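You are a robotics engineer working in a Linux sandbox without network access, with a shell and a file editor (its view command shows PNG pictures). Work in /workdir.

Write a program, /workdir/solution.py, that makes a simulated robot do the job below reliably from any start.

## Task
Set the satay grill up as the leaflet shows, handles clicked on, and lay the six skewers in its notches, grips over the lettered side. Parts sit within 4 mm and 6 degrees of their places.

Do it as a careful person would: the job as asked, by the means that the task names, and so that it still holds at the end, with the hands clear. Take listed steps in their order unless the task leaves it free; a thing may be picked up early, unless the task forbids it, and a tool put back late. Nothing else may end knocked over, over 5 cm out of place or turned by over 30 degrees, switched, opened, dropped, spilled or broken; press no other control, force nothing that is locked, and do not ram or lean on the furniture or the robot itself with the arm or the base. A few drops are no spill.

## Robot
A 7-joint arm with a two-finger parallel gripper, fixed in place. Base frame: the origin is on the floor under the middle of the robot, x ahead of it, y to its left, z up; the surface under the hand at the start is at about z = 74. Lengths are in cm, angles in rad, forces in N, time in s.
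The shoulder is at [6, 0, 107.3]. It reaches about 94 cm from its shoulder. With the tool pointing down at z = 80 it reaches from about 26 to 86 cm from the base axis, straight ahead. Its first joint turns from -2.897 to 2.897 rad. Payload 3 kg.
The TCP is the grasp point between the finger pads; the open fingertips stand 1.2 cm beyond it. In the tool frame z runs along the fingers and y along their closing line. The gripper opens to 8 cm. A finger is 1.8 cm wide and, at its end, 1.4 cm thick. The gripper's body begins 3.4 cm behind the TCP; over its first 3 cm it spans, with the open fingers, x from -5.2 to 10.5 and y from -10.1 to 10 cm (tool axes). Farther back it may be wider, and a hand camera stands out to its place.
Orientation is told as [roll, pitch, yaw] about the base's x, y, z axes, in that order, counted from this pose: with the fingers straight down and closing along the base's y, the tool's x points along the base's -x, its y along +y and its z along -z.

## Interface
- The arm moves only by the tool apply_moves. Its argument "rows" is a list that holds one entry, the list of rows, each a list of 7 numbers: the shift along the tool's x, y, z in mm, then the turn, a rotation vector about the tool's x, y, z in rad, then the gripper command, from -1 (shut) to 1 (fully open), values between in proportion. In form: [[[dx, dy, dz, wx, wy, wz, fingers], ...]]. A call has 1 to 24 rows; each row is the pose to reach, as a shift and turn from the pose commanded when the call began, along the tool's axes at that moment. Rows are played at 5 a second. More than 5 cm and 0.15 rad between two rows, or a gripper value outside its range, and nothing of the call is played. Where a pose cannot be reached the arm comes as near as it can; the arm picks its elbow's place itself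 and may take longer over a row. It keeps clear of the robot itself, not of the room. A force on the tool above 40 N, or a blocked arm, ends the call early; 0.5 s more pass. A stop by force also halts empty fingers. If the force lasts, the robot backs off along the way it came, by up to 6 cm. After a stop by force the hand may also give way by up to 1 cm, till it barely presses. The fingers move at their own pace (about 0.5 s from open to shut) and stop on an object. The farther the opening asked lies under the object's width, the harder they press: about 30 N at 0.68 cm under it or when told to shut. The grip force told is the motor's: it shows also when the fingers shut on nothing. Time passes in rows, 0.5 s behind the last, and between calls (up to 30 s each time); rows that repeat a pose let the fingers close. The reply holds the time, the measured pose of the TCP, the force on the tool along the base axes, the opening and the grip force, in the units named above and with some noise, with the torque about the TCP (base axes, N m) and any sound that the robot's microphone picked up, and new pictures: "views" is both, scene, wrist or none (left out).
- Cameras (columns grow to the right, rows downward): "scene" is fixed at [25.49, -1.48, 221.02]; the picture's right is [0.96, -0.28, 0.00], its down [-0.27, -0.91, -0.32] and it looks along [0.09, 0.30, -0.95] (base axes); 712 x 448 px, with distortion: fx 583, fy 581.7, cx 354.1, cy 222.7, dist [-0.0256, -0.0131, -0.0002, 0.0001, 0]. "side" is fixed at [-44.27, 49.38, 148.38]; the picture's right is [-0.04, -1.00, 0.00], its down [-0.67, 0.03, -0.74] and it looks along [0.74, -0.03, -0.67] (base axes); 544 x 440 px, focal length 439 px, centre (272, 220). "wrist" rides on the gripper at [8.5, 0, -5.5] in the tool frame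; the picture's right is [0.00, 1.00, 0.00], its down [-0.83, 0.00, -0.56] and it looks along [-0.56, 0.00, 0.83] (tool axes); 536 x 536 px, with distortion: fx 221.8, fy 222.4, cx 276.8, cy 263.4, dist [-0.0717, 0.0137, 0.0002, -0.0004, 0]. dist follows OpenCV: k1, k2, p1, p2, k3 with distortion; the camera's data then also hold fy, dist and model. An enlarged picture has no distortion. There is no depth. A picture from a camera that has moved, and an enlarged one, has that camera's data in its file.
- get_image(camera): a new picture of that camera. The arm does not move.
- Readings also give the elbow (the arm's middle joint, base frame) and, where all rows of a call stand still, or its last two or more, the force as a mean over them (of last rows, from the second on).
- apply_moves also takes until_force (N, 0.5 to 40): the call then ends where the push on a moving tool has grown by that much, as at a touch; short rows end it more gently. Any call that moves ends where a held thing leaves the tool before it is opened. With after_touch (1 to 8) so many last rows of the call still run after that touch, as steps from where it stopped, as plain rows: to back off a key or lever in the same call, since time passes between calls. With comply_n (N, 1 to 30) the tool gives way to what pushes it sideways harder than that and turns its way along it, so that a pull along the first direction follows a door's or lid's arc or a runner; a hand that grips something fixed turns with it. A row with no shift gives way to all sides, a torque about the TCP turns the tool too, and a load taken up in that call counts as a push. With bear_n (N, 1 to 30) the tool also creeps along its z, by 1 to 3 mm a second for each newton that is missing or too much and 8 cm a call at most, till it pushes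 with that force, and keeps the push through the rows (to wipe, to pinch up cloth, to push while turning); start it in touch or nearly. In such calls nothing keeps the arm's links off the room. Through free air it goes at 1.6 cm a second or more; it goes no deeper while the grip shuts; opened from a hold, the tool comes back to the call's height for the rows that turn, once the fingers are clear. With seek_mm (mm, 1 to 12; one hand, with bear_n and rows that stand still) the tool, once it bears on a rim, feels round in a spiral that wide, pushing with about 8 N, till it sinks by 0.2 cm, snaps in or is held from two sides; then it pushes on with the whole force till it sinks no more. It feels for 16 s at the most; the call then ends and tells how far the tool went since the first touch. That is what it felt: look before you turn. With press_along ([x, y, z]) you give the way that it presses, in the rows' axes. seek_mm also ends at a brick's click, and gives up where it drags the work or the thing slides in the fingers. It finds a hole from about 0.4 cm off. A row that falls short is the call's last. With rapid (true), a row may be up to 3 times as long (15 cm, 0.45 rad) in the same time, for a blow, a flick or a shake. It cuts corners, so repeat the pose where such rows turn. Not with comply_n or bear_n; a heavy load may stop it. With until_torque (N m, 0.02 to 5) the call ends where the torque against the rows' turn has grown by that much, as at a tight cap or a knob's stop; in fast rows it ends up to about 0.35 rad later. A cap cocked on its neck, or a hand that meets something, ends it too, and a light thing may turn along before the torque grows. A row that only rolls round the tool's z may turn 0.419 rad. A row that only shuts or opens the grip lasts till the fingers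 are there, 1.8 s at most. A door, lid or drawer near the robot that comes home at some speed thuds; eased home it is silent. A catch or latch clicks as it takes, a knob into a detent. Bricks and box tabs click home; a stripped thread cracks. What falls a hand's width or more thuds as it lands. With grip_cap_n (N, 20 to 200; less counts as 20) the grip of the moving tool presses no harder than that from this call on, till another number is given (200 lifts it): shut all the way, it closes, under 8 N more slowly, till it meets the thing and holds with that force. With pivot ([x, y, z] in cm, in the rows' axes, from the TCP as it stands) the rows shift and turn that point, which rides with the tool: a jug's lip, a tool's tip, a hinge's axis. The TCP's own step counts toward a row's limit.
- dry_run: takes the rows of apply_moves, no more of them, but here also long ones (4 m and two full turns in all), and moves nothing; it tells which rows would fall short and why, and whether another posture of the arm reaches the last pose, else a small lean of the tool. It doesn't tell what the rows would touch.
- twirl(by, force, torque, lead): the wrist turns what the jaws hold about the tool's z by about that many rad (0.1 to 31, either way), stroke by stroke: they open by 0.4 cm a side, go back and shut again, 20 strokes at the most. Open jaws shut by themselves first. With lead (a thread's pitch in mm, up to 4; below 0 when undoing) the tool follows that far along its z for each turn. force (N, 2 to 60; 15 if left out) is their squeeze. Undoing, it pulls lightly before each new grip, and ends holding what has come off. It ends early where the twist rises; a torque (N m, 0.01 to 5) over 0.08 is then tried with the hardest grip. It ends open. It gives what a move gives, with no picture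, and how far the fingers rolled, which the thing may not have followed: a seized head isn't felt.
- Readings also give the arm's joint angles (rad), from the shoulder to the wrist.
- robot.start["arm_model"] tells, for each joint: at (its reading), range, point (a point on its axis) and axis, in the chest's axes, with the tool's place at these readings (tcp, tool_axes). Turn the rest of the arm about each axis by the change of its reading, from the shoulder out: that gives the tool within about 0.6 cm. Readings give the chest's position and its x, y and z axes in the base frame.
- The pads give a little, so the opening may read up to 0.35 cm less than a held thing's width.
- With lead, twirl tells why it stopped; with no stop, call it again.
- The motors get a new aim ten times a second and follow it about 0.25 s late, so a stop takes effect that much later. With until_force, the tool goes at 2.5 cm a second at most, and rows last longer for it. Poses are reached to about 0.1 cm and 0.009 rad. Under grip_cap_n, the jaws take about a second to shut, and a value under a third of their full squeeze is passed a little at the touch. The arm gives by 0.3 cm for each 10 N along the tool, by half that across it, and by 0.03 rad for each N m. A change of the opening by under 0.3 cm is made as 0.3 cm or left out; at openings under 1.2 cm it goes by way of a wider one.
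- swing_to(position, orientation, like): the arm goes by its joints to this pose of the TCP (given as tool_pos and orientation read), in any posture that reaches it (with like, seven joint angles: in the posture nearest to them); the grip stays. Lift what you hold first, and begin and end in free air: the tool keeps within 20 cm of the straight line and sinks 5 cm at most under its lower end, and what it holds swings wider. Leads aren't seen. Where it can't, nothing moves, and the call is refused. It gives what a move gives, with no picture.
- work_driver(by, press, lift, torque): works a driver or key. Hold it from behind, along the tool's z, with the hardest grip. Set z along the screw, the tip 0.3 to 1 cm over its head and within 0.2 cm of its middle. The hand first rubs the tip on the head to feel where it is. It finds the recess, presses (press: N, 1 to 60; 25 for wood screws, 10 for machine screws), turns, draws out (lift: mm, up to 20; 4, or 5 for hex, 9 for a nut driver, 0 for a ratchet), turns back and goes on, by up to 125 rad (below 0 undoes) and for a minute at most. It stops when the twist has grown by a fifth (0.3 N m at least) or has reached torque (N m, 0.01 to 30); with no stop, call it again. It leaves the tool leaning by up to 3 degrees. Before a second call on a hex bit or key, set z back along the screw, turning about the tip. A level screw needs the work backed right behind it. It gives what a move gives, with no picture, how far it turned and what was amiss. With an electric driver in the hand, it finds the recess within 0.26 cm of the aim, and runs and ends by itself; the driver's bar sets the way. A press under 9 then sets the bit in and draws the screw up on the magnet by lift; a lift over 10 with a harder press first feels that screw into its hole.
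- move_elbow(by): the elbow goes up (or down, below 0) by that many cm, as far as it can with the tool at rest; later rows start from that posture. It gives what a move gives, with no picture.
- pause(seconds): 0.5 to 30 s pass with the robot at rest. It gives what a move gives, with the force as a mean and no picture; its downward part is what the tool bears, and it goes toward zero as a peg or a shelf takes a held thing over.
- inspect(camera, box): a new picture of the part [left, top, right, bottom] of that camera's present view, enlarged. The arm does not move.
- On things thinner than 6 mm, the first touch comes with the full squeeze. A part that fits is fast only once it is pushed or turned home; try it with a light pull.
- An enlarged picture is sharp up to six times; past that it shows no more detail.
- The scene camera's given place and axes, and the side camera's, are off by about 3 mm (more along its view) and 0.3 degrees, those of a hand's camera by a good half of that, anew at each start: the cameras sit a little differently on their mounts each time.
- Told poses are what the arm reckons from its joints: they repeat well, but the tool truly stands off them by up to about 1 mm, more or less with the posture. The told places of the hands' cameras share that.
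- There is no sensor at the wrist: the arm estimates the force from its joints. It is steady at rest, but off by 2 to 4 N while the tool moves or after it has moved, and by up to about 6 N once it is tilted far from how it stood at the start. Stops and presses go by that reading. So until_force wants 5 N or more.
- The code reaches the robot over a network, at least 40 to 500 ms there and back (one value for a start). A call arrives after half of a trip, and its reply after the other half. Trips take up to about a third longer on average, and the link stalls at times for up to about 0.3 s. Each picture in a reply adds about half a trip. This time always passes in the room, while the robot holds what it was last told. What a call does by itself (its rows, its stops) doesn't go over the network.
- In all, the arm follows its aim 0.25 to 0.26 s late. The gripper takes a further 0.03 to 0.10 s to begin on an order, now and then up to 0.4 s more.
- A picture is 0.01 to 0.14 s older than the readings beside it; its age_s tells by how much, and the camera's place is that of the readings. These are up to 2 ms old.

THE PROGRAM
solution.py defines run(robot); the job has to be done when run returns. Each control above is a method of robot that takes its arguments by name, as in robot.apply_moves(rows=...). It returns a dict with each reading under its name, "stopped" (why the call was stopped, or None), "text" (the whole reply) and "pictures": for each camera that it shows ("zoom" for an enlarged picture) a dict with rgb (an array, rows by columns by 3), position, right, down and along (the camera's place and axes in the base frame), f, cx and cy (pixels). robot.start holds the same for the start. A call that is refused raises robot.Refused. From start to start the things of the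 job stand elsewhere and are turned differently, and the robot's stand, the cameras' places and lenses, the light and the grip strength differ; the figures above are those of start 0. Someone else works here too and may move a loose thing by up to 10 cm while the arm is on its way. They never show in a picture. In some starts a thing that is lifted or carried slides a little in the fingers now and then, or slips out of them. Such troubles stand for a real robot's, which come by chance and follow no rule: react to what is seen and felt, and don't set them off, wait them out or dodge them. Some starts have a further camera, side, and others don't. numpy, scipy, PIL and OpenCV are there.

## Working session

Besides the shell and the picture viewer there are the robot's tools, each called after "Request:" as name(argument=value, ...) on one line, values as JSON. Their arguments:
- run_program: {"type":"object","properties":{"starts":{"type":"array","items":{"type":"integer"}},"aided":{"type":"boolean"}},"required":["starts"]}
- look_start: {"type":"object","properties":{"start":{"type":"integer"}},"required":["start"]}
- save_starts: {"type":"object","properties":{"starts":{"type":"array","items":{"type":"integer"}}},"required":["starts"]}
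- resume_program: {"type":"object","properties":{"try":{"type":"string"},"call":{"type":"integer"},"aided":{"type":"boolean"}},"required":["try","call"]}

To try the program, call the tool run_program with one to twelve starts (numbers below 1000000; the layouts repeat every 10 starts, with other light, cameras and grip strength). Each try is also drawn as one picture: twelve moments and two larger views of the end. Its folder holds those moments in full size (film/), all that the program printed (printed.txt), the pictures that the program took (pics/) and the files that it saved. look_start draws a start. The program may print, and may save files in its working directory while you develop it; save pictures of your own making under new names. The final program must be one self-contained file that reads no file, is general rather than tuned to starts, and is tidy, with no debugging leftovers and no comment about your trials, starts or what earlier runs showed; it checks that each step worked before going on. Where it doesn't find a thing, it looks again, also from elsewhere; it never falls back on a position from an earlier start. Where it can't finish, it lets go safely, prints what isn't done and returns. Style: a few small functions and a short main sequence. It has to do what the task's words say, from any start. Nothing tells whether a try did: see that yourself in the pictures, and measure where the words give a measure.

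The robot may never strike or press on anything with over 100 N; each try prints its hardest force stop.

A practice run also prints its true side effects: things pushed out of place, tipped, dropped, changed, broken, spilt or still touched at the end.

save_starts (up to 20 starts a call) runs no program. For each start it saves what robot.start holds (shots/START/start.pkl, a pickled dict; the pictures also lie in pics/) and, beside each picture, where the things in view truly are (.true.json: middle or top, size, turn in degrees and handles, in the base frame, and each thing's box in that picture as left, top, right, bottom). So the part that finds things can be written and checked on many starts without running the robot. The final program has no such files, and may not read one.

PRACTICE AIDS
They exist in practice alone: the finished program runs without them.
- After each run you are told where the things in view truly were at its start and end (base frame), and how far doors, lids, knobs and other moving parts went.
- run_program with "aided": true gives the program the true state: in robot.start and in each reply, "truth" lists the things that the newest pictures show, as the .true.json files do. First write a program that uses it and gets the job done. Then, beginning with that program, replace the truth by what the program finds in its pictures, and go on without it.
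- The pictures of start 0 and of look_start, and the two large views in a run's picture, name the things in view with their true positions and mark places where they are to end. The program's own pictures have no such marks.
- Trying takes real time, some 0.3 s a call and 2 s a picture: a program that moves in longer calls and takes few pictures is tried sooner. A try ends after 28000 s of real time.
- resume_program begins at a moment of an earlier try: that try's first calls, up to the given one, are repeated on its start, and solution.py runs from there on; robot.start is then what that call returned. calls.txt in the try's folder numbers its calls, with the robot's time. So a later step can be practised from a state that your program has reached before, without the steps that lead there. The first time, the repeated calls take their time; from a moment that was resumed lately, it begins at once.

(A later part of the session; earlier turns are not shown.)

```bash
cd /workdir; cat src/f_plans.py; cat src/b_parts.py
```

```text
# ---------------------------------------------------------------- planning

@dataclass
class Plan:
    """Where the tool meets a thing, in the thing's frame; then it is to be put at `goal`, or slid by `shift` and `turn`."""
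    thing: Thing
    grip: np.ndarray
    opening: float
    goal: np.ndarray = None
    shift: np.ndarray = None
    turn: float = 0.0

    @property
    def tool(self):
        return self.thing.pose @ self.grip


def grips(kind):
    """The tool's poses for pinching a part, in the part's frame, the best first."""
    hold = kind.hold
    return [tool_at(x, 0, hold.tips + FINGERTIP * np.cos(pitch) + 0.9 * abs(np.sin(pitch)), yaw, pitch)
            for pitch in hold.pitches for x in hold.along for yaw in hold.yaws]


def presses(hold, spots=()):
    """The tool's poses for pressing on a part at these places (x, z) or at any, in the part's frame, the best first."""
    spots = spots or [*((x, hold.top) for x in hold.along), *hold.ledges]
    return [tips_at(x, 0, z, yaw, pitch * DEG)
            for pitch in (0, 15, -15, 25, 35, 45) for x, z in spots for yaw in np.arange(24) * PI / 12]


def ways_in(bench, holder, seats):
    """The pairs of grip and goal (in the holder's frame) with which the hand can fill one of the seats."""
    ways = []
    for seat in seats:
        kind, opening = seat.kind, seat.kind.hold.width + seat.kind.hold.release
        ground = bench.ground(*(thing for thing in bench.things if thing.kind is kind))
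        goals = [seat.place @ pose(yaw=yaw) for yaw in np.arange(0, 2 * PI, kind.period)]
        ways += [(grip, goal) for grip in grips(kind) for goal in goals
                 if bench.is_free(shifted(holder.pose @ goal @ grip, z=seat.drop), opening, ground, 0)]
    if not ways:
        raise Trouble('the place for the next part is out of reach')
    return ways


def swings(bench, tool, grip, goal):
    """Whether it takes more than a quarter turn from a pose of the tool to this way into the firebox."""
    return bench.arm.turn(tool, bench.box.pose @ goal @ grip) > PI / 2


def plan_grasp(bench, thing, ways, ground, shift=(0, 0), rooms=(1.6, 0.8, 0.35)):
    """The best grasp of a thing as it would lie after a shift, away from where the hand has bumped; None if there is none."""
    for room, (grip, goal) in itertools.product(rooms, ways):
        T, opening = shifted(thing.pose @ grip, *shift), thing.kind.hold.width + room
        if all(distance(T, bump) > 1.8 for bump in bench.bumps) and bench.is_free(T, opening, ground, 0.2 * (room > 0.5)):
            return Plan(thing, grip, opening, goal)
    return None


def slides(bench, parts, ways, ground, obstacles, berth):
    """Free shifts along the table after which the parts can be grasped with room to spare, the shortest first.

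    A stand that they touch may be dragged along, so it has to stay on the table as well.
    """
    skin = np.vstack([apply(thing.pose, thing.kind.shape.skin) for thing in {*parts, parts[0].holder or parts[0]}])
    middles = [skin.mean(axis=0)[:2]] + [stand.pose[:2, 3] for stand in bench.loose(STAND) if stand is not parts[0].holder
                                         and Ground(bench.centre, [stand]).height(skin, 0.6).max() > bench.centre[2] + 0.1]
    limits = [(middle, max(bench.overhang(middle) + 0.5, -2)) for middle in middles]
    skin = skin[obstacles.height(skin, 0.2) < skin[:, 2] + 1]
    step = max(obstacles.overlap(skin, 0.2) + 0.1, 0.4)
    found = []
    for bearing in heading(parts[0].pose) + np.arange(36) * PI / 18:
        graspable = 0
        for length in range(1, 35):
            shift = length * np.array([np.cos(bearing), np.sin(bearing)])
            overhangs = any(bench.overhang(middle + shift) > limit for middle, limit in limits)
            if overhangs or obstacles.overlap(skin + [*shift, 0], berth) > step:
                break
            graspable = graspable + 1 if all(plan_grasp(bench, part, ways, ground, shift, [1.6]) for part in parts) else 0
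            if graspable == 3:
                found.append(shift)
                break
    if parts[0].kind is LOG:  # drawn sideways, a log tends to stay behind
        return sorted(found, key=lambda shift: norm(shift) + 8 * (abs(unit(shift) @ parts[0].pose[:2, 0]) < 0.45))
    return sorted(found, key=norm)


def plan_slide(bench, thing, shifts, ground, spots=()):
    """The first of the shifts that the hand can follow: the stand is held by an end block, the rest pressed on top."""
    opening, holds = (STAND.hold.width + 1.6, grips(STAND)) if thing.kind is STAND else (0.0, presses(thing.kind.hold, spots))
    holds = [grip for grip in holds if bench.is_free(thing.pose @ grip, opening, ground)]
    for shift, grip in itertools.product(shifts, holds):
        shares = np.linspace(1, 0, int(norm(shift)) + 2)
        if all(bench.is_free(shifted(thing.pose @ grip, *share * shift), opening, ground) for share in shares):
            return Plan(thing, grip, opening, shift=shift)
    return None


def plan_clearing(bench, parts, ways):
    """A slide that brings one of the parts within grasp; if need be it pushes small things aside, or brushes along the rest."""
    pushable = [thing for thing in bench.things if thing.kind.hold and thing.kind is not STAND and not thing.holder]
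    for (pushed, berth), part in itertools.product((([], 0.2), (pushable, 0.2), (pushable, -0.4)), parts):
        if berth < 0 and bench.over_box(part):
            continue
        mover = part.holder or part
        cargo = [other for other in parts if (other.holder or other) is mover]
        ground, obstacles = bench.ground(mover, *cargo), bench.ground(mover, *cargo, *pushed, ceiling=5.5)
        if plan := plan_slide(bench, mover, slides(bench, cargo, ways, ground, obstacles, berth), ground):
            return plan
    return None


def plan_fetch(bench, kind, ways):
    """A grasp of a part in one of these ways; failing that, a slide that brings one within grasp."""
    parts = sorted(bench.loose(kind), key=lambda part: (not part.was_lost, bench.arm.polar(pose(*part.grip_point))[1]))
    parts = [part for part in parts if bench.over_box(part)] or parts
    for part in parts:
        if kind is RAIL:  # it starts at the table's edge, and should not swing out over it
            ways = sorted(ways, key=lambda way: swings(bench, part.pose @ way[0], *way))
        if plan := plan_grasp(bench, part, ways, bench.ground(part)):
            return plan
    if plan := plan_clearing(bench, parts, ways):
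        return plan
    bench.bumps.clear()
    for part in parts:
        if part.was_lost and not part.holder:
            bench.forget(part)
    raise Trouble(f'no {kind.name} can be reached' if parts else f'no {kind.name} was found')


def way_out(bench, part):
    """The lengthwise shift that frees a part which lies partly under the firebox; zero for any other."""
    skin, cover = apply(part.pose, part.kind.shape.skin), Ground(bench.centre, [bench.box])
    if skin[:, 2].min() < bench.centre[2] + FLOOR and cover.overlap(skin, 0.7) > 3:
        for shift in np.outer(sorted(range(-16, 17), key=abs), level(part.pose)[:3, 0]):
            if cover.overlap(skin + shift, 1.5) < 3:
                return shift[:2]
    return np.zeros(2)


def clear_spot(bench):
    """The nearest pose on the table for the held part that is within easy reach and has room all round, else the one it had."""
    arm, ground, grip = bench.arm, bench.ground(), bench.grip
    bearings = arm.polar(bench.box.pose)[0] + np.arange(-1.3, 1.3, 0.04)
    tools = [arm.from_polar(bearing, radius, bench.centre[2] + grip[2, 3], twist)
             for bearing in bearings for radius in range(36, 72, 2) for twist in (0, PI / 2)]
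    tools = sorted((T for T in tools if bench.overhang(T[:2, 3]) < -5), key=lambda T: distance(T, arm.tool))
    tools = [T for T in tools if ground.overlap(apply(T @ inv(grip), bench.held.kind.shape.skin), 1.0) < 0.4]
    for room, T in itertools.product((8, 6, 5), tools):
        if ground.height(T[:3, 3], room) < bench.centre[2] + 0.1 and all(
                bench.is_free(T @ offset, 6, ground) for offset in (pose(0, -room), pose(0, room), pose(yaw=PI))):
            return T @ inv(grip)
    return bench.taken_from[0]


# ---------------------------------------------------------------- the kit

# The firebox: origin on the table, x along it, the lettered side towards -y.
TABLE = 74.0
LENGTH, WIDTH, WALL, FLOOR, RIM = 14.5, 7.3, 0.4, 2.0, 10.0
TAB, PEG_TOP, PEG_X, PEG_Y = 6.45, 7.85, 16.26, 2.4
LEDGE, SLOT_FLOOR, SLOT_Y = 4.2, 8.2, 6.32
NOTCH_STEP, NOTCH_FLOOR = 4.5, 2.7
NOTCHES = NOTCH_STEP * (np.arange(6) - 2.5)
SIDES = (-1, 1)
STAND_SLOTS = [pose(0, 2.2 * side, 0.5) for side in SIDES]
BOARD_SIZE = (12.3, 15.3, 0.8)


def firebox_shape():
    solids = []
    for side in SIDES:
        for x, y in ((LENGTH, (side * (WIDTH - WALL), side * WIDTH)), ((side * (LENGTH - WALL), side * LENGTH), WIDTH)):
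            solids += [block(x, y, (RIM - 0.02, RIM), 'teal'), block(x, y, (FLOOR, RIM - 0.02), 'lining', traced=False)]
        solids += [block(LENGTH, (side * (WIDTH - 0.02), side * WIDTH), (FLOOR, RIM), 'teal'),
                   block((side * (LENGTH - 0.02), side * LENGTH), WIDTH, (FLOOR, RIM), 'teal'),
                   block((side * LENGTH, side * 17.5), 3.5, (TAB - 0.3, TAB), 'steel', traced=False)]
        solids += [block((side * 12.7, side * (LENGTH - WALL)), (end * 5.8, end * (WIDTH - WALL)), (7.7, RIM + 0.2),
                         'steel', traced=False) for end in SIDES]
    return Shape(solids + [block(LENGTH, WIDTH, (FLOOR, FLOOR + 1), 'lining', traced=False)], 0.8)


def grate_shape():
    bars = [block((x - 0.35, x + 0.35), 13.8, (0, 0.6), 'black', 0.05) for x in (-5.0, -1.67, 1.67, 5.0)]
    ribs = [block(5.4, (y - half, y + half), (0, 1.35), 'black', 0.1)
            for y, half in ((-11.9, 0.3), (-6.6, 0.3), (0, 0.55), (6.6, 0.3), (11.9, 0.3))]
    return Shape(bars + ribs + [block(2.0, 0.5, (1.0, 4.5), 'black', 0.2)], 0.7)


def rail_shape():
    solids = [block(13.95, 0.15, (0, NOTCH_FLOOR), 'steel')]
    for left, right in zip(np.r_[-14.67, NOTCHES], np.r_[NOTCHES, 14.67]):
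        tooth = [(max(left + 0.4, -13.95), NOTCH_FLOOR), (left + 0.72, 3.6), (right - 0.72, 3.6),
                 (min(right - 0.4, 13.95), NOTCH_FLOOR)]
        solids += [prism(tooth, 1, 0.15, 'steel'), block((left + 0.72, right - 0.72), 0.15, (3.59, 3.6), 'steel')]
    return Shape(solids + [block((x - 0.4, x + 0.4), 0.15, (2.69, NOTCH_FLOOR), 'steel') for x in NOTCHES])


def fallen_rail_shape():
    """The rail lying flat, its teeth towards +y."""
    return Shape([Solid(apply(pose(0, -1.8, 0.15, roll=-PI / 2), solid.corners), 'sheet') for solid in rail_shape().solids])


def skewer_shape(food_width, food_height):
    """Origin on the stick in the middle of the food, x towards the tip."""
    point = [(8.4, -0.28), (8.4, 0.28), (9.2, 0.1), (9.2, -0.1)]
    return Shape([block((-13.88, -9.25), 0.68, 0.58, 'brown', 0.25), block((-9.25, 8.4), 0.28, 0.1, 'bamboo'),
                  prism(point, 2, 0.1, 'bamboo'), block(5.15, food_width / 2, food_height / 2, 'food', traced=False)], 0.3)


@lru_cache(64)
def hand_shape(opening):
    """The hand in the tool's frame."""
    solids = [prism([(-2.0, -3.4), (2.0, -3.4), (2.7, -10.6), (-2.7, -10.6)], 1, 10.2, 'white'),
              block((-5.2, -2.0), 1.7, (-8.2, -4.5), 'white'),
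              prism([(9.4, -4.6), (10.9, -6.6), (9.0, -8.0), (7.6, -6.0)], 1, 1.6, 'camera'),
              block(4.6, (-9.2, 9.2), (-14.5, -10.6), 'white')]
    for side in SIDES:
        inner, outer = side * opening / 2, side * (opening / 2 + 1.4)
        shank = [(inner + side * 0.8, -0.55), (outer, -0.55), (outer + side * 1.1, -2.3),
                 (outer + side * 1.1, -3.4), (inner + side * 0.8, -3.4)]
        solids += [block(0.9, (inner, outer), (-0.55, 1.2), 'black'), prism(shank, 0, 1.05, 'white')]
    for solid in solids:
        solid.traced = False
    return Shape(solids)


def leaflet_shape():
    """The leaning sheet and the wall behind it; origin under the sheet's lower edge."""
    return Shape([prism([(0, 0), (14.9, 25.7), (16, 25.7), (16, 0)], 0, 21, 'paper'),
                  block(70, (16, 30), (0, 27), 'paper', traced=False)], 1.5)


def log_shape():
    return Shape([prism([(1.95 * np.cos(a), 1.7 + 1.95 * np.sin(a)) for a in np.arange(6) * PI / 3], 0, 4.25, 'charcoal')], 0.3)


def handle_shape():
    return Shape([block(4.13, 1.1, (0, 1.35), 'brown'), block(4.13, 1.1, (1.3, 2.4), 'brown', 0.25)], 0.25)


def stand_shape():
    return Shape([block(9, 4, (0, 0.5), 'wood'), *(block((side * 7, side * 9), 4, (0, 1.5), 'wood') for side in SIDES)])


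@dataclass(frozen=True)
class Patch:
    """Seen from above at height z, the material fills the rectangles inside and is absent from those outside."""
    material: str
    z: float
    inside: tuple
    outside: tuple


def ring(x, y, width):
    """Four rectangles round one of half widths x and y."""
    return (*(((side * x, side * (x + width)), y) for side in SIDES),
            *((x + width, (side * y, side * (y + width))) for side in SIDES))


def stripes(places, half_width, y):
    return tuple(((x - half_width, x + half_width), y) for x in places)


def leaflet_patches():
    """Three rows of drawings and the title."""
    rows = [Patch('ink', 1.73 * y, stripes((-13.6, 0, 13.6), 3, (y - 0.8, y + 0.8)),
                  stripes((-19.9, -6.8, 6.8, 19.9), 1, (y - 1, y + 1))) for y in (2.35, 6.5, 10.8)]
    return rows + [Patch('ink', 24.3, stripes([-11.5], 8.5, (13.7, 14.4)), stripes([9.5], 9.5, (13.7, 14.4)))]


def skewer_patches(food):
    return [Patch('brown', 1.6, stripes([-11.6], 2.2, 0.5), (((-14, -9.2), (1.1, 1.9)), ((-14, -9.2), (-1.9, -1.1)))),
            Patch('food', 1.8, ((5, 1.2),), ((8, (2.0, 2.6)), (8, (-2.6, -2.0)), *stripes((-6.4, 6.4), 0.6, 2))),
            Patch(food, 1.8, stripes((-3.75, 3.75), 1.25, 1.2), ())]


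@dataclass(frozen=True)
class Hold:
    """How a part is pinched: its width and top there, the fingertips' height, and the choices of place and angle.

    The fingers open by `release` to let it go; `ledges` are further places (x, z) where it may be pressed on.
    They close to `shut`, with at most `force` newtons.
    """
    width: float
    top: float
    tips: float
    along: tuple = (0.0,)
    pitches: tuple = (0.0,)
    yaws: tuple = (0.0, PI)
    release: float = 1.2
    ledges: tuple = ()
    shut: float = 0.0
    force: float = 200.0


@dataclass(eq=False)
class Kind:
    """A kind of thing; it looks the same again after a turn by `period`, and its origin rests `rest` above its support."""
    name: str
    count: int
    shape: Shape
    patches: list
    hold: Hold = None
    period: float = PI
    rest: float = 0.0


SKEWER_HOLD = Hold(1.4, 0.58, -0.55, (-11.0, -10.2, -12.6), (0.0, 15 * DEG, -15 * DEG, 30 * DEG),
                   ledges=((-7.2, 0.1), (7.2, 0.1)), shut=1.03, force=20.0)
FIREBOX = Kind('firebox', 1, firebox_shape(), [Patch('wood', RIM, ((13.8, 6.6),), ring(14.4, 7.2, 1.2))])
LEAFLET = Kind('leaflet', 1, leaflet_shape(), leaflet_patches(), period=2 * PI)
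BOARD = Kind('board', 1, Shape([block(*BOARD_SIZE[:2], (0, BOARD_SIZE[2]), 'white')], 0.8),
             [Patch('white', 0.8, ring(10.8, 13.8, 1.2), ring(12.7, 15.7, 1.2))])
STAND = Kind('rail stand', 1, stand_shape(), [Patch('wood', 0.8, ((8.7, 3.7),), ring(9.7, 4.7, 1.5))],
             Hold(2.0, 1.5, 0.7, (8.0, -8.0), yaws=(PI / 2, -PI / 2)))
HANDLE = Kind('handle', 2, handle_shape(), [Patch('brown', 1.3, ((4.0, 1.0),), ring(4.8, 1.9, 1.0))],
              Hold(2.2, 2.4, 1.2, (0.0, -2.0, 2.0), release=0.3, ledges=((-3.5, 2.4), (3.5, 2.4))))
GRATE = Kind('grate', 1, grate_shape(),
             [Patch('black', 0.5, stripes((-5.0, -1.67, 1.67, 5.0), 0.35, 13.5),
                    stripes((-6.7, -3.33, 0, 3.33, 6.7), 0.5, 13.5))],
             Hold(1.0, 4.5, 2.8, pitches=(0.0, 15 * DEG)))
LOG = Kind('log', 4, log_shape(), [Patch('black', 1.8, ((4.0, 1.6),), ring(4.9, 2.5, 0.8))],
           Hold(3.9, 3.4, 1.2, (0.0, -3.3, 3.3), release=0.3, ledges=((-1.67, 3.4), (1.67, 3.4))))
RAIL = Kind('rail', 2, rail_shape(), [], Hold(0.3, 3.6, 2.3))
FALLEN_RAIL = Kind('fallen rail', 0, fallen_rail_shape(), [],
                   Hold(3.6, 0.3, -0.05, release=0.35, ledges=tuple((x, 0.3) for x in (-7, 7, -12, 12))), 2 * PI)
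RAILS = (RAIL, FALLEN_RAIL)
SHRIMP = Kind('shrimp skewer', 4, skewer_shape(3.3, 1.4), skewer_patches('orange'), SKEWER_HOLD, 2 * PI, 0.7)
VEGETABLE = Kind('vegetable skewer', 2, skewer_shape(2.9, 1.7), skewer_patches('green'), SKEWER_HOLD, 2 * PI, 0.8)


@dataclass(eq=False)
class Seat:
    """A place in the firebox; its part goes in by the poses in `way` and is let go `drop` above it.

    The part counts as seated when the share `proof` of its outline is seen no more than `play` off.
    """
    kind: Kind
    place: np.ndarray
    drop: float = 0.05
    play: float = 0.26
    proof: float = 0.4
    way: tuple = ()


def skewer_seats(*notches):
    return [Seat(VEGETABLE if i % 3 == 1 else SHRIMP, pose(NOTCHES[i], 0, SLOT_FLOOR + NOTCH_FLOOR + 0.15, PI / 2), play=0.2)
            for i in notches]


HANDLE_SEATS = [Seat(HANDLE, pose(side * PEG_X, 0, TAB, PI / 2), RIM + 0.12 - TAB - HANDLE.hold.tips) for side in SIDES]
GRATE_SEATS = [Seat(GRATE, pose(0, 0, LEDGE, PI / 2))]
LOG_SEATS = [Seat(LOG, pose(side * x, 0, LEDGE + 0.6, PI / 2), drop)
             for x, drop in ((9.33, 0.05), (3.85, 1.1)) for side in SIDES]
END_FIRST = (*(pose(x, 0, z, pitch=3.5 * DEG) for x, z in ((-0.45, 3.4), (-0.45, 1.85), (0.25, 1.85))), pose(0.15, 0, 1.2))
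RAIL_SEATS = [Seat(RAIL, pose(0, side * SLOT_Y, SLOT_FLOOR), play=0.6, proof=0.5, way=END_FIRST) for side in SIDES]
SKEWER_SEATS = skewer_seats(1, 0, 2, 4, 3, 5)
SEATS = HANDLE_SEATS + GRATE_SEATS + LOG_SEATS + RAIL_SEATS + SKEWER_SEATS

# A fallen rail is tipped over the edge of the rail stand's blocks, with one fingertip on the table and one on the stand's plate.
STAND_SIDES = [pose(yaw=yaw) @ pose(x, -4) for x in (0, -5, 5) for yaw in (0, PI)]
STRADDLE = pose(0, -0.25, 0.43, roll=5 * DEG)
```

```bash
cd /workdir; cat tmp/lg.sh; cat tmp/x30.py; for s in 348 349; do echo == $s; grep -n -E "TROUBLE|RUMMAGED|review|STOOD|lowered" runs/095_start$s/log.txt | tail -40 | cut -c1-190; done
```

```text
# usage: lg.sh start from-call to-call [grep -v pattern]
d=$(ls -d /workdir/runs/*$1 | tail -1)
awk -v a=${2:-0} -v b=${3:-9999} '{c=substr($1,2)+0; if (c>=a && c<=b) print}' $d/log.txt | grep -v -E "${4:-trial|sits|changed by as much}" | sed -E 's/refit box \[[^]]*\]/box/; s/(load|review) \[[^]]*\]/\1/; s/ firebox$//; s/ q \[.*//; s/ [0-9]+s\]/]/; s/; the commanded pose is now the measured one//' | cut -c1-${W:-170}
def run(robot):
    bench = Bench(robot); dev_start(robot, bench); dice = dev_dice(robot)
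    try:
        bench.search(bench.find_box())
        for seats in (HANDLE_SEATS, GRATE_SEATS, LOG_SEATS): insist(bench, fill, seats)
        if dice.random() < 0.6: insist(bench, fill, RAIL_SEATS[:1])
        dev_drops({'rail': [int(dice.integers(4, 15))]})
        insist(bench, fill, RAIL_SEATS)
        insist(bench, return_stand)
    except Trouble as t:
        print('Stopped', t)
    dev_end(robot, bench)
== 348
109:[34 82s] TROUBLE the handle was not caught
125:[55 105s] lowered 0.084
151:[92 168s] lowered 0.037
173:[122 211s] lowered 0.037
177:[127 217s] review [60.12 15.4 78.25 -4.37 -0.01 0.] s=0.80 n=408 err=[0. -0.1 0.1 -0.4] grate off [0.07 -0.08 0.01 -0.42 -0.01 0.]
197:[147 244s] lowered 0.021
201:[152 251s] review [60.77 24.9 78.87 -4.06 -0.03 0.02] s=0.91 n=143 err=[0. 0. 0.1 -0.1] log off [0.1 0.05 0. -0.17 -0.03 0.02]
221:[170 277s] lowered -0.036
226:[176 289s] review [60.75 24.83 78.86 -4.08 -0.01 0.02] s=0.92 n=143 err=[0. -0.1 0.1 -0.1] log off [0.07 0.04 0. -0.15 -0.01 0.02]
227:[176 289s] review [59.42 6.25 78.86 175.62 0.05 0.] s=0.97 n=143 err=[0. 0. 0.1 -0.4] log off [-0.02 -0.07 0. -0.45 0.05 0.]
248:[196 317s] lowered 0.007
254:[204 325s] review [60.31 19.29 78.89 -3.89 -0.02 0.] s=0.91 n=179 err=[0. -0.1 0.1 0.1] log off [0.03 -0.02 0. 0.02 -0.02 0.]
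255:[204 325s] review [60.77 24.79 78.89 -4.06 -0.02 0.01] s=0.91 n=143 err=[0. -0.1 0.1 -0.1] log off [0.12 0.02 0. -0.15 -0.02 0.01]
256:[204 325s] review [59.41 6.25 78.89 175.65 0.05 0.] s=0.96 n=143 err=[0. 0. 0.1 -0.3] log off [-0.02 -0.09 0. -0.45 0.04 0.]
287:[231 374s] lowered 0.056
294:[239 383s] review [59.75 11.56 78.85 -3.98 -0.03 -0.04] s=0.90 n=179 err=[-0.1 0.1 0. 0.] log off [-0.02 -0.06 0. -0.08 -0.03 -0.04]
295:[239 383s] review [60.32 19.29 78.85 -3.82 -0.03 0.] s=0.92 n=179 err=[0. -0.1 0. 0.2] log off [0.03 -0.01 0. 0.08 -0.03 0.]
296:[239 383s] review [60.77 24.8 78.85 -4.04 -0.02 0.02] s=0.93 n=143 err=[0. -0.1 0. 0.] log off [0.1 0.04 0. -0.14 -0.02 0.02]
297:[239 383s] review [59.43 6.2 78.85 176.89 0.05 0.] s=0.94 n=143 err=[0. 0.1 0. -0.1] log off [-0.03 -0.05 0. 0.79 0.05 0.]
316:[256 406s] TROUBLE the rail has slipped
319:[263 422s] RUMMAGED [53.78 15.91 82.27 86.02 0.04 -0.2] s=0.84 n=1054 err=[0.1 0.1 0.1 0.] rail
320:[263 422s] RUMMAGED [53.26 16.36 83.04 85.86 -0.1 -24.86] s=0.69 n=681 fallen rail
323:[263 422s] TROUBLE no rail can be reached
326:[270 470s] RUMMAGED [53.76 15.92 82.29 85.99 0.01 -0.21] s=0.85 n=1053 err=[0.1 0.1 0.1 0.] rail
327:[270 470s] RUMMAGED [54.62 15.91 84.33 86.11 0.03 14.72] s=0.66 n=778 fallen rail
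331:[270 470s] TROUBLE no rail can be reached
334:[277 519s] RUMMAGED [53.79 15.92 82.3 85.96 -0.06 -0.33] s=0.85 n=1055 err=[0.1 0.1 0.1 0.] rail
335:[277 519s] RUMMAGED [54.67 15.89 84.05 86.43 -1.13 19.27] s=0.68 n=731 fallen rail
338:[277 519s] TROUBLE no rail can be reached
341:[284 567s] RUMMAGED [53.77 15.9 82.28 86.01 -0.01 -0.29] s=0.84 n=1053 err=[0.1 0.1 0.1 0.] rail
342:[284 567s] RUMMAGED [53.15 16.25 83.23 85.92 -0.22 -18.74] s=0.66 n=705 fallen rail
345:[284 567s] TROUBLE no rail can be reached
348:[291 615s] RUMMAGED [53.77 15.91 82.3 86. 0.06 -0.24] s=0.85 n=1053 err=[0.1 0.1 0.1 0.] rail
349:[291 615s] RUMMAGED [54.56 15.87 84.14 86.12 0. 22.19] s=0.69 n=754 fallen rail
368:[321 676s] lowered 0.053
372:[326 683s] review [53.74 15.95 82.26 85.85 0.01 0.06] s=0.95 n=388 err=[0. 0. 0.1 -0.1] rail off [0.03 -0.1 0. 0.02 0.01 0.06]
399:[367 736s] lowered -0.002
404:[372 744s] review [66.19 14.92 82.26 86.07 0.01 -0.06] s=0.69 n=398 err=[0.1 0. 0.1 0.1] rail off [-0.1 0.08 0. 0.09 0.01 -0.06]
405:[372 744s] review [53.75 15.92 82.26 86.02 0.01 0.05] s=0.96 n=388 err=[0.1 0. 0.1 0.] rail off [0.03 -0.08 0. 0.04 0.01 0.05]
410:[374 748s] review [66.22 14.94 82.25 86. 0.06 -0.03] s=0.76 n=801 err=[0.1 0. 0. 0.] rail off [-0.1 0.12 0. 0.22 0.06 -0.03]
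== 349
198:[143 256s] lowered 0.020
202:[149 268s] review [46.41 39.36 78.88 -134.13 0.06 -0.01] s=0.96 n=143 err=[0. 0. 0.1 -0.1] log off [-0.03 -0.03 0. -0.85 0.06 -0.01]
221:[164 292s] lowered -0.014
226:[169 299s] review [32.75 51.99 78.89 46.83 -0.02 0.03] s=0.80 n=143 err=[0. 0. 0.1 -0.2] log off [-0.11 -0.03 0. 0.04 -0.02 0.03]
227:[169 299s] review [46.4 39.35 78.89 -134.04 0.06 -0.01] s=0.96 n=143 err=[0. 0. 0.1 0.] log off [-0.03 -0.03 0. -0.83 0.06 -0.01]
254:[197 342s] lowered -0.058
260:[206 356s] review [42.44 43.18 78.88 -133.16 0.03 0.03] s=0.85 n=179 err=[0. 0. 0.1 -0.2] log off [-0.1 -0.05 0. 0.06 0.03 0.03]
261:[206 356s] review [32.74 52.01 78.88 46.79 -0.02 0.04] s=0.82 n=142 err=[0. 0. 0.1 -0.2] log off [-0.12 -0.02 0. 0.01 -0.02 0.04]
262:[206 356s] review [46.4 39.36 78.88 -134.07 0.06 -0.01] s=0.96 n=143 err=[0. 0. 0.1 -0.1] log off [-0.02 -0.03 0. -0.84 0.06 -0.01]
294:[235 407s] lowered -0.010
301:[241 414s] review [42.47 43.22 78.89 -133.14 0.04 0.04] s=0.85 n=179 err=[-0.1 0. 0.1 -0.1] log off [-0.14 -0.05 0. 0.12 0.04 0.04]
302:[241 414s] review [32.73 52. 78.89 46.83 -0.01 0.04] s=0.88 n=142 err=[0. 0. 0.1 -0.2] log off [-0.14 -0.02 0. 0.09 -0.01 0.04]
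303:[241 414s] review [46.4 39.36 78.88 -134.15 0.06 -0.01] s=0.95 n=143 err=[0. 0. 0.1 -0.2] log off [-0.02 -0.03 0. -0.89 0.06 -0.01]
304:[241 414s] review [36.8 48.4 78.89 -133.28 0.04 -0.02] s=0.87 n=179 err=[0. 0. 0.1 -0.3] log off [-0.03 -0.03 0. -0.02 0.04 -0.02]
328:[269 446s] lowered 0.129
333:[274 454s] review [43.78 50.34 82.26 136.44 0. -0.07] s=0.70 n=399 err=[0. -0.1 0.1 -0.6] rail off [0.13 0.08 0. -0.28 0. -0.07]
337:[276 458s] review [43.87 50.42 82.26 136.88 0.04 -0.03] s=0.71 n=792 err=[0. 0.1 0.1 -0.1] rail off [0.18 0.03 -0.01 0.25 0.04 -0.03]
357:[306 491s] TROUBLE the rail has slipped
360:[314 509s] RUMMAGED [35.36 41.15 82.31 136.76 -0.08 -0.41] s=0.81 n=1012 err=[0. 0.1 0.1 -0.2] rail
361:[314 509s] RUMMAGED [34.9 45.11 82.93 136.77 0.18 23.86] s=0.62 n=627 fallen rail
364:[314 509s] TROUBLE no rail can be reached
367:[321 557s] RUMMAGED [35.35 41.15 82.31 136.86 -0.01 -0.34] s=0.80 n=1022 err=[0. 0.1 0.1 -0.1] rail
368:[321 557s] RUMMAGED [36.47 42.34 85.33 137.33 -0.99 9.36] s=0.62 n=774 fallen rail
372:[321 557s] TROUBLE no rail can be reached
375:[328 605s] RUMMAGED [35.35 41.16 82.3 136.84 0.02 -0.42] s=0.81 n=1025 err=[0. 0.1 0.1 -0.2] rail
376:[328 605s] RUMMAGED [36.55 42.46 85.32 136.87 0.34 1.16] s=0.61 n=784 fallen rail
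380:[328 605s] TROUBLE no rail can be reached
383:[335 653s] RUMMAGED [35.35 41.16 82.34 136.82 0. -0.34] s=0.80 n=1028 err=[0. 0.1 0.1 -0.2] rail
384:[335 653s] RUMMAGED [36.49 42.37 85.42 137.29 -1.01 5.97] s=0.62 n=778 fallen rail
387:[343 702s] RUMMAGED [36.2 42.29 82.36 -42.62 1.6 22.26] s=0.74 n=779 err=[-0.2 1.5 0.2 0.4] rail
388:[343 702s] RUMMAGED [34.47 8.78 75.87 135.07 -0.11 -51.26] s=0.70 n=572 fallen rail
392:[343 702s] TROUBLE no rail can be reached
395:[350 750s] RUMMAGED [35.36 41.17 82.27 136.84 0. -0.47] s=0.80 n=1032 err=[0. 0.1 0.1 -0.2] rail
396:[350 750s] RUMMAGED [36.46 42.38 85.27 137.33 -1.05 9.28] s=0.62 n=775 fallen rail
399:[357 797s] RUMMAGED [19.83 21.05 73.93 134.97 0.15 9.86] s=0.59 n=1326 err=[2.4 -25.2 -8.3 -2.] rail
400:[357 797s] RUMMAGED [37.81 37.33 85.37 -43.07 0.13 -16.63] s=0.69 n=568 fallen rail
419:[383 853s] lowered 0.066
424:[388 861s] review [43.79 50.36 82.27 136.78 0. -0.07] s=0.66 n=399 err=[0. 0. 0.1 -0.2] rail off [0.13 0.01 0. 0.11 0. -0.07]
425:[388 861s] review [34.97 40.98 82.27 136.75 0. -0.05] s=0.92 n=378 err=[0. -0.2 0.1 -0.2] rail off [0.11 0.26 0. 0.07 0. -0.05]
430:[390 866s] review [43.83 50.39 82.26 136.88 0. -0.05] s=0.71 n=792 err=[0. 0. 0.1 -0.1] rail off [0.17 0.05 -0.01 0.27 0. -0.05]
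```

```bash
cd /workdir; cat tmp/dev.py | head -120; cat tmp/t66.py; cat src/d_arm.py
```

```text
import sys,json,pickle,glob,time
for _f in sorted(glob.glob('/workdir/src/[a-y]_*.py')): exec(compile(open(_f).read(),_f,'exec'))
np.set_printoptions(precision=2,suppress=True,linewidth=170)
def toolpose(pos,ori):
    T=np.eye(4); T[:3,:3]=Rotation.from_euler('xyz',ori).as_matrix()@np.diag([-1.,1,-1]); T[:3,3]=pos; return T
def oldview(run,name,cam,opening=8.0):
    d=pickle.load(open(f'/workdir/runs/{run}/{name}.pkl','rb'))
    return View(d['pic'],cam,[(hand_shape(opening),toolpose(d['tool_pos'],d['orientation']))])
def six(T):
    r=Rotation.from_matrix(T[:3,:3]).as_euler('xyz',degrees=True); return np.r_[T[:3,3],r[::-1]]
def draw(view,items,scale=1,others=(),gamma=0.7):
    im=(255*(view.picture['rgb'][:,:,::-1]/255.)**gamma).astype(np.uint8)
    im=cv2.resize(im,None,fx=scale,fy=scale,interpolation=cv2.INTER_CUBIC)
    for shape,T in items:
        P,_,_,_=shape.outline(T,view.eye,[*view.hidden,*others])
        for u,v in (view.project(P)+0.5)*scale-0.5:
            if u>-100: cv2.circle(im,(int(round(u*16)),int(round(v*16))),14,(0,0,255),-1,cv2.LINE_AA,4)
    return im
def sheet(ims,cols,out='/workdir/tmp/a.png'):
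    H=max(i.shape[0] for i in ims); W=max(i.shape[1] for i in ims); rows=(len(ims)+cols-1)//cols
    M=np.zeros((rows*H,cols*W,3),np.uint8)
    for k,i in enumerate(ims): M[k//cols*H:k//cols*H+i.shape[0],k%cols*W:k%cols*W+i.shape[1]]=i
    cv2.imwrite(out,M)
def residuals(shape,T,V,reach=0.3,sym=(1,1,0),least=12,others=()):
    R={}
    for v in V:
        lever,off,st,px=edge_candidates(v,shape,T,reach,others)
        if not len(px): continue
        P,al,out,m=shape.outline(T,v.eye,[*v.hidden,*others]); s=v.sees(P,6); P=apply(inv(T),P[s]); out=out[s]@T[:3,:3]; al=al[s]@T[:3,:3]
        b=(st*np.exp(-0.5*(off/(0.8*reach))**2)).argmax(1); r=off[np.arange(len(b)),b]; ok=st[np.arange(len(b)),b]>0.3
        core=shape.samples[np.argmin(norm(P[:,None]-shape.samples[None,:,:3],axis=2),axis=1),:3]
        for p,o,a,x in zip(core[ok],out[ok],al[ok],r[ok]):
            k=np.abs(a).argmax(); sg=np.where(np.array(sym)>0,np.sign(p),1)
            if abs(a[k])<0.99: continue
            key=('xyz'[k],)+tuple(np.round(np.delete(p*sg,k),2).tolist())
            R.setdefault(key,[]).append(np.r_[np.delete(o*sg,k),x])
    for k,v in sorted(R.items()):
        v=np.array(v)
        if len(v)>least: print('   ',k,len(v),'move',np.linalg.solve(v[:,:2].T@v[:,:2]+0.3*np.eye(2),v[:,:2].T@v[:,2]),'n',v[:,:2].mean(0),'r',v[:,2].mean().round(3))
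def vortho(view,T,u,v,w,ur,vr,s=40,gamma=0.6):
    us=np.arange(ur[0],ur[1],1/s); vs=np.arange(vr[1],vr[0],-1/s); X=np.zeros((len(vs),len(us),3))+w
    X[...,u]=us[None]; X[...,v]=vs[:,None]
    im=cv2.remap(view.picture['rgb'][:,:,::-1].copy(),view.project(apply(T,X)).astype(np.float32),None,cv2.INTER_CUBIC)
    im=(255*(im/255.)**gamma).astype(np.uint8)
    for a in range(int(np.ceil(ur[0])),int(ur[1])+1):
        if s<20 and a%5: continue
        for b in range(int(np.ceil(vr[0])),int(vr[1])+1):
          if s>=20 or b%5==0: cv2.drawMarker(im,(int(round((a-ur[0])*s)),int(round((vr[1]-b)*s))),(0,0,255),cv2.MARKER_CROSS,5)
        cv2.putText(im,str(a),(int((a-ur[0])*s)-6,12),0,0.4,(0,255,255),1)
    for b in range(int(np.ceil(vr[0])),int(vr[1])+1): cv2.putText(im,str(b),(0,int((vr[1]-b)*s)+4),0,0.4,(0,255,255),1)
    return im
def shot(s,c):
    d=pickle.load(open(f'/workdir/shots/{s}/start.pkl','rb'))
    return View(d['pictures'][c],Camera(),[(hand_shape(8.0),toolpose(d['tool_pos'],d['orientation']))])
def truth(s):
    T={}
    for c in ('scene','wrist','side'):
        for t in json.load(open(f'/workdir/shots/{s}/pics/000_{c}.true.json'))['things']: T[(t['name'],tuple(t['centre']))]=t
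    return list(T.values())
def true_poses(tr):
    out=[]
    for t in tr:
        n=t['name']; x,y,z=t['centre']; a=t['yaw']*DEG
        if 'firebox' in n: out.append((FIREBOX,pose(x,y,74,a)))
        elif 'grate' in n: out.append((GRATE,pose(x,y,z-2.25,a+PI/2)))
        elif 'log' in n: out.append((LOG,pose(x,y,z-1.7,a+PI/2)))
        elif 'handle' in n: out.append((HANDLE,pose(x,y,z-1.2,a+PI/2)))
        elif 'rail' in n: out.append((RAIL,pose(x,y,z-1.8,a)))
        elif 'skewer' in n: out.append((SHRIMP if 'shrimp' in n else VEGETABLE,pose(x,y,z,a+PI/2)@pose(2.4)))
    r=[T for k,T in out if k is RAIL]
    if len(r)==2: out.append((STAND,pose(*(r[0][:2,3]+r[1][:2,3])/2,74,heading(r[0]))))
    return out
exec(open('/workdir/tmp/devtail.py').read()); DEV['offline']=True
import os
def rundir(name): return sorted(glob.glob(f'/workdir/runs/{name}' if '_' in str(name) else f'/workdir/runs/*_start{name}'))[-1]
def load_pic(f):
    d=json.load(open(f[:-4]+'.json')); d['rgb']=cv2.imread(f)[:,:,::-1].copy(); return d
class Looks:
    """views of a run by call number"""
    def __init__(s,name):
        s.dir=rundir(name); s.rows=[json.loads(l) for l in open(s.dir+'/looks.txt')]
        s.files=sorted((f for f in glob.glob(s.dir+'/pics/*.png') if not os.path.basename(f).startswith('000') and 'side' not in f),key=lambda f:int(os.path.basename(f).split('_')[0]))
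        if not glob.glob(s.dir+'/pics/000*'): s.files=[f for f in s.files if os.path.basename(f).split('_')[0]!=os.path.basename(s.files[0]).split('_')[0]]
        s.truths=dict(json.loads(l) for l in open(s.dir+'/truths.txt')) if os.path.exists(s.dir+'/truths.txt') else {}
        s.cams={'wrist':Camera(),'scene':Camera()}; s.calls=[r[0] for r in s.rows]
        for r in s.rows: s.cams[r[1]].mount=np.array(r[5])
        for c in s.calls[:12]: s[c]
        if os.path.exists(s.dir+'/truth.json'): DEV['truth']=json.load(open(s.dir+'/truth.json'))
    def __getitem__(s,call):
        i=s.calls.index(call); r=s.rows[i]
        v=View(load_pic(s.files[i]),s.cams[r[1]],[(hand_shape(round(r[2],1)),np.array(r[3]))]); v.name=r[1]; v.tool=np.array(r[3]); v.opening=r[2]; return v
class FakeRobot:
    start=pickle.load(open('/workdir/shots/0/start.pkl','rb'))
def fake_bench(B):
    b=Bench(FakeRobot); b.missing=[]; b.box=Thing(FIREBOX,B); b.things=[b.box]; b.centre=B[:3,3].copy(); return b
def logged(name,key):
    import re
    for l in open(rundir(name)+'/log.txt'):
        if key in l:
            x,y,z,a,p,r=map(float,re.search(r'\[([^\]]*)\]',l.split(key)[1]).group(1).split()); yield int(l[1:].split()[0]),pose(x,y,z,a*DEG,p*DEG,r*DEG)
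KINDS={k.name:k for k in (FIREBOX,LEAFLET,BOARD,STAND,GRATE,HANDLE,LOG,RAIL,FALLEN_RAIL,SHRIMP,VEGETABLE)}
def replay(L,call):
    """bench as it was at a look, with arm.look giving that picture"""
    r=L.rows[L.calls.index(call)]; st=r[6]; b=Bench(FakeRobot); v=L[call]
    b.things=[Thing(KINDS[n],np.array(P)) for n,P,h in st['things']]
    for t,(n,P,h) in zip(b.things,st['things']): t.holder=None if h is None else b.things[h]
    b.box=b.things[0]; b.centre=np.array(st['centre']); b.arm.cameras=L.cams
    if st['held'] is not None: b.held=b.things[st['held']]; b.grip=np.array(st['grip'])
    T=v.tool; b.arm.reply=dict(tool_pos=T[:3,3],orientation=Rotation.from_matrix((T@DOWN)[:3,:3]).as_euler('xyz'),opening=v.opening)
    b.arm.look=lambda name='wrist': v
    b.table=[c[:2] for t in b.things for c in apply(t.pose,t.kind.shape.solids[0].corners)]
    DEV['truth']=L.truths.get(call,DEV['truth']); DEV['calls']=call
    return b,v
def drawfit(view,shape,T,others=(),gamma=0.6,scale=1):
    im=draw(view,[],scale=scale,gamma=gamma)
    P,_,_,_=shape.outline(T,view.eye,[*view.hidden,*others]); P=P[view.sees(P,6)]
    lever,off,st,px=edge_candidates(view,shape,T,0.15,others)
    s=ramp((st*(np.abs(off)<(1.2*px+0.04)[:,None])).max(axis=1),0.15,0.45)
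    for (u,v),k in zip((view.project(P)+0.5)*scale-0.5,s): cv2.circle(im,(int(round(u*16)),int(round(v*16))),20,(0,int(255*k),int(255*(1-k))),-1,cv2.LINE_AA,4)
    return im
exec(open('/workdir/tmp/dev.py').read())
import re
def state(L,call):
    b,v=replay(L,[c for c in L.calls if c<=call and L.rows[L.calls.index(c)][1]=='wrist'][-1]); b.missing=[]; b.held=None
    first=[q[6] for q in L.rows if q[6] and len(q[6]['things'])>10][0]
    b.table=[c[:2] for n,P,h in first['things'] if h is None for c in apply(np.array(P),KINDS[n].shape.solids[0].corners)]
    for t in b.things:
        if t.holder is b.box: t.seat=min((s for s in SEATS if s.kind is t.kind), key=lambda s: distance(s.place, t.place))
    return b,first
rng=np.random.default_rng(1); res={}
for s in map(int,sys.argv[1:]):
    L=Looks(f'060_start{s}')
    plans=[(int(m.group(1)),m.group(2)) for l in open(L.dir+'/log.txt') for m in [re.match(r'\[(\d+) \d+s\] PLAN ([a-z ]+) \[.*None',l)] if m]
    for name,seats in (('handle',HANDLE_SEATS),('grate',GRATE_SEATS),('log',LOG_SEATS),('shrimp skewer',SKEWER_SEATS)):
        call=[c for c,n in plans if n==name][-1]+4
        b,first=state(L,call); kind=KINDS[name]
        if not b.loose(kind): print('skip',s,name); continue
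        part=b.loose(kind)[0]; ways=ways_in(b,b.box,b.empty(seats)[:1]); low=b.ground(part,*b.loose(BOARD),ceiling=5.5)
        homes=[np.array(P) for n,P,h in first['things'] if n.split()[-1]==name.split()[-1]]
        for mode in ('moved','dropped'):
            n=0
            while n<8:
                H=homes[rng.integers(len(homes))]
                if mode=='moved':
                    a=rng.uniform(0,2*PI); r=rng.uniform(4,10); T=pose(H[0,3]+r*np.cos(a),H[1,3]+r*np.sin(a),0,heading(H)+rng.normal()*0.3)
                else:
                    k=rng.uniform(0.3,1); T=pose(*((1-k)*H[:2,3]+k*b.box.pose[:2,3]+rng.normal(size=2)*6),0,rng.uniform(0,2*PI))
                T=b.at_rest(kind,T); skin=apply(T,kind.shape.skin)
                if low.overlap(skin,0.2)>0.1 or b.overhang(T[:2,3])>(3 if mode=='moved' else -2): 
                    if rng.random()<0.01: n+=1
                    continue
                n+=1; part.put(T); part.was_lost=False
                try: p=plan_fetch(b,kind,ways); out='grasp' if p.shift is None else 'slide'
                except Trouble: out='NONE'; print(s,name,mode,'at',six(T)[[0,1,3]],'in box',six(inv(b.box.pose)@T)[[0,1,3]],'r',b.arm.polar(T)[1].round(),'ovh',b.overhang(T[:2,3]).round(1),flush=True)
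                res.setdefault((name,mode),[]).append(out)
for k,v in res.items(): print(k,{o:v.count(o) for o in set(v)})


# ---------------------------------------------------------------- the arm

DOWN = np.diag([-1.0, 1.0, -1.0, 1.0])
FINGERTIP = 1.2
TWIST_MIDDLE, TWIST_RANGE = 0.78, 2.65
WRIST_BALL = 7.5 * unit(np.array(list(itertools.product(np.linspace(-1, 1, 7), np.linspace(-1, 1, 7), [-0.6]))))


def tool_at(x, y, z, yaw=0.0, pitch=0.0, roll=0.0):
    """A tool pose; at zero angles it points down, with the camera on its -x side."""
    return pose(x, y, z, yaw, pitch, roll) @ DOWN


def tips_at(x, y, z, yaw=0.0, pitch=0.0):
    """The tool pose that has the lowest edge of the fingertips at a point."""
    T = tool_at(0, 0, 0, yaw, pitch)
    return shifted(T, *([x, y, z] - apply(T, [0.9 * np.sign(-pitch), 0, FINGERTIP])))


class Arm:
    def __init__(self, robot):
        self.robot, self.reply = robot, robot.start
        self.shoulder = np.array(robot.start['chest position']) + robot.start['arm_model']['point'][1]
        self.cameras = {name: Camera() for name in robot.start['pictures']}
        self.asked_opening = self.opening

    @property
    def tool(self):
        return tool_at(*self.reply['tool_pos'], *self.reply['orientation'][::-1])

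    @property
    def opening(self):
        return self.reply['opening']

    def wrist(self, T):
        inwards = unit(apply(inv(T), self.shoulder)[:2])
        return apply(T, [*(8.8 * inwards), -20.7])

    def reaches(self, T):
        """Whether the wrist stays well inside its range of distance and twist."""
        x, y, _ = apply(inv(T), self.shoulder)
        stretch = self.wrist(T) - self.shoulder
        return norm(stretch[:2]) > 21.5 and norm(stretch) < 71 and abs(wrap(np.arctan2(y, x) - TWIST_MIDDLE)) < TWIST_RANGE

    def polar(self, T):
        """A pose as bearing and radius from the shoulder, height, twist and lean."""
        x, y, _ = T[:3, 3] - self.shoulder
        bearing = np.arctan2(y, x)
        turn = Rotation.from_matrix((pose(yaw=-bearing) @ T @ DOWN)[:3, :3])
        twist = TWIST_MIDDLE + wrap(2 * np.arctan2(*turn.as_quat()[2:]) - TWIST_MIDDLE)
        lean = (turn * Rotation.from_euler('z', -twist)).as_rotvec()
        return np.array([bearing, np.hypot(x, y), T[2, 3], twist, *lean[:2]])

    def from_polar(self, bearing, radius, z, twist=0.0, *lean):
        lean = lean or (0.0, 0.0)
        return pose(*self.shoulder[:2], z, bearing) @ step_pose([radius, 0, 0, *lean, 0]) @ tool_at(0, 0, 0, twist)

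    def turn(self, A, B):
        """How far the tool turns about the vertical on its way from A to B."""
        bearing, _, _, twist, *_ = self.polar(B) - self.polar(A)
        return abs(bearing + twist)

    def arc(self, A, B):
        """Poses from A to B, going round the shoulder."""
        start, change = self.polar(A), self.polar(B) - self.polar(A)
        turn = np.hypot(self.turn(A, B), norm(change[4:]))
        count = int(max(np.hypot(change[0] * (start[1] + max(change[1], 0)), norm(change[1:3])) / 3, turn / 0.11)) + 1
        return [self.from_polar(*(start + change * i / count)) for i in range(count + 1)]

    @staticmethod
    def line(A, B, pace):
        """Poses from A to B, at most `pace` cm apart."""
        step = step_between(A, B)
        count = int(np.ceil(max(norm(step[:3]) / pace, norm(step[3:]) / min(0.12, 0.08 * pace), 1)))
        return [A @ step_pose(step * (i + 1) / count) for i in range(count)]

    def command(self, control, **arguments):
        try:
            self.reply = control(**arguments)
        except self.robot.Refused as refusal:
            raise Trouble(f'a move was refused ({refusal})') from None

    def follow(self, path, **options):
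        """Play a list of poses; returns whether it ran to its end."""
        fingers = float(np.clip(self.asked_opening / 4 - 1, -1, 1))
        for first in range(0, len(path), 24):
            tool = self.tool
            rows = [[*(step_between(tool, T) * [10, 10, 10, 1, 1, 1]).tolist(), fingers] for T in path[first:first + 24]]
            self.command(self.robot.apply_moves, rows=[rows], **options)
            note_reply(self.reply, path[first:first + 24][-1])  #DEV
            if self.reply['stopped'] or norm(step_between(self.tool, path[first:first + 24][-1])[:3]) > 1.5:
                return False
        return True

    def move(self, T, pace=2.5, **options):
        return self.follow(self.line(self.tool, T, pace), **options)

    def settle(self, T):
        """Go to a pose close by, and trim away what the arm falls short of it."""
        for _ in range(3):
            error = step_between(self.tool, T)
            if norm(error[:3]) < 0.05 and norm(error[3:]) < 0.006:
                break
            self.move(T, 1.0)

    def rise(self, height, pace=2.0, **options):
        return self.move(shifted(self.tool, z=height), pace, **options)

    def set_opening(self, opening, **options):
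        self.asked_opening = opening
        self.follow([self.tool] * 2, **options)

    def grips(self, width):
        """Whether the fingers press on something of that width."""
        return self.reply['finger_force'] > 2.5 and -min(0.45, width / 2) < self.opening - width < 0.3

    def heard(self, sound):
        return sound in str(self.reply.get('heard'))

    def look(self, name='wrist'):
        reply = self.robot.get_image(camera=name)
        note_picture(self, name); dev_truth(reply)  #DEV
        return View(reply['pictures'][name], self.cameras[name], [(hand_shape(round(self.opening, 1)), self.tool)])
```

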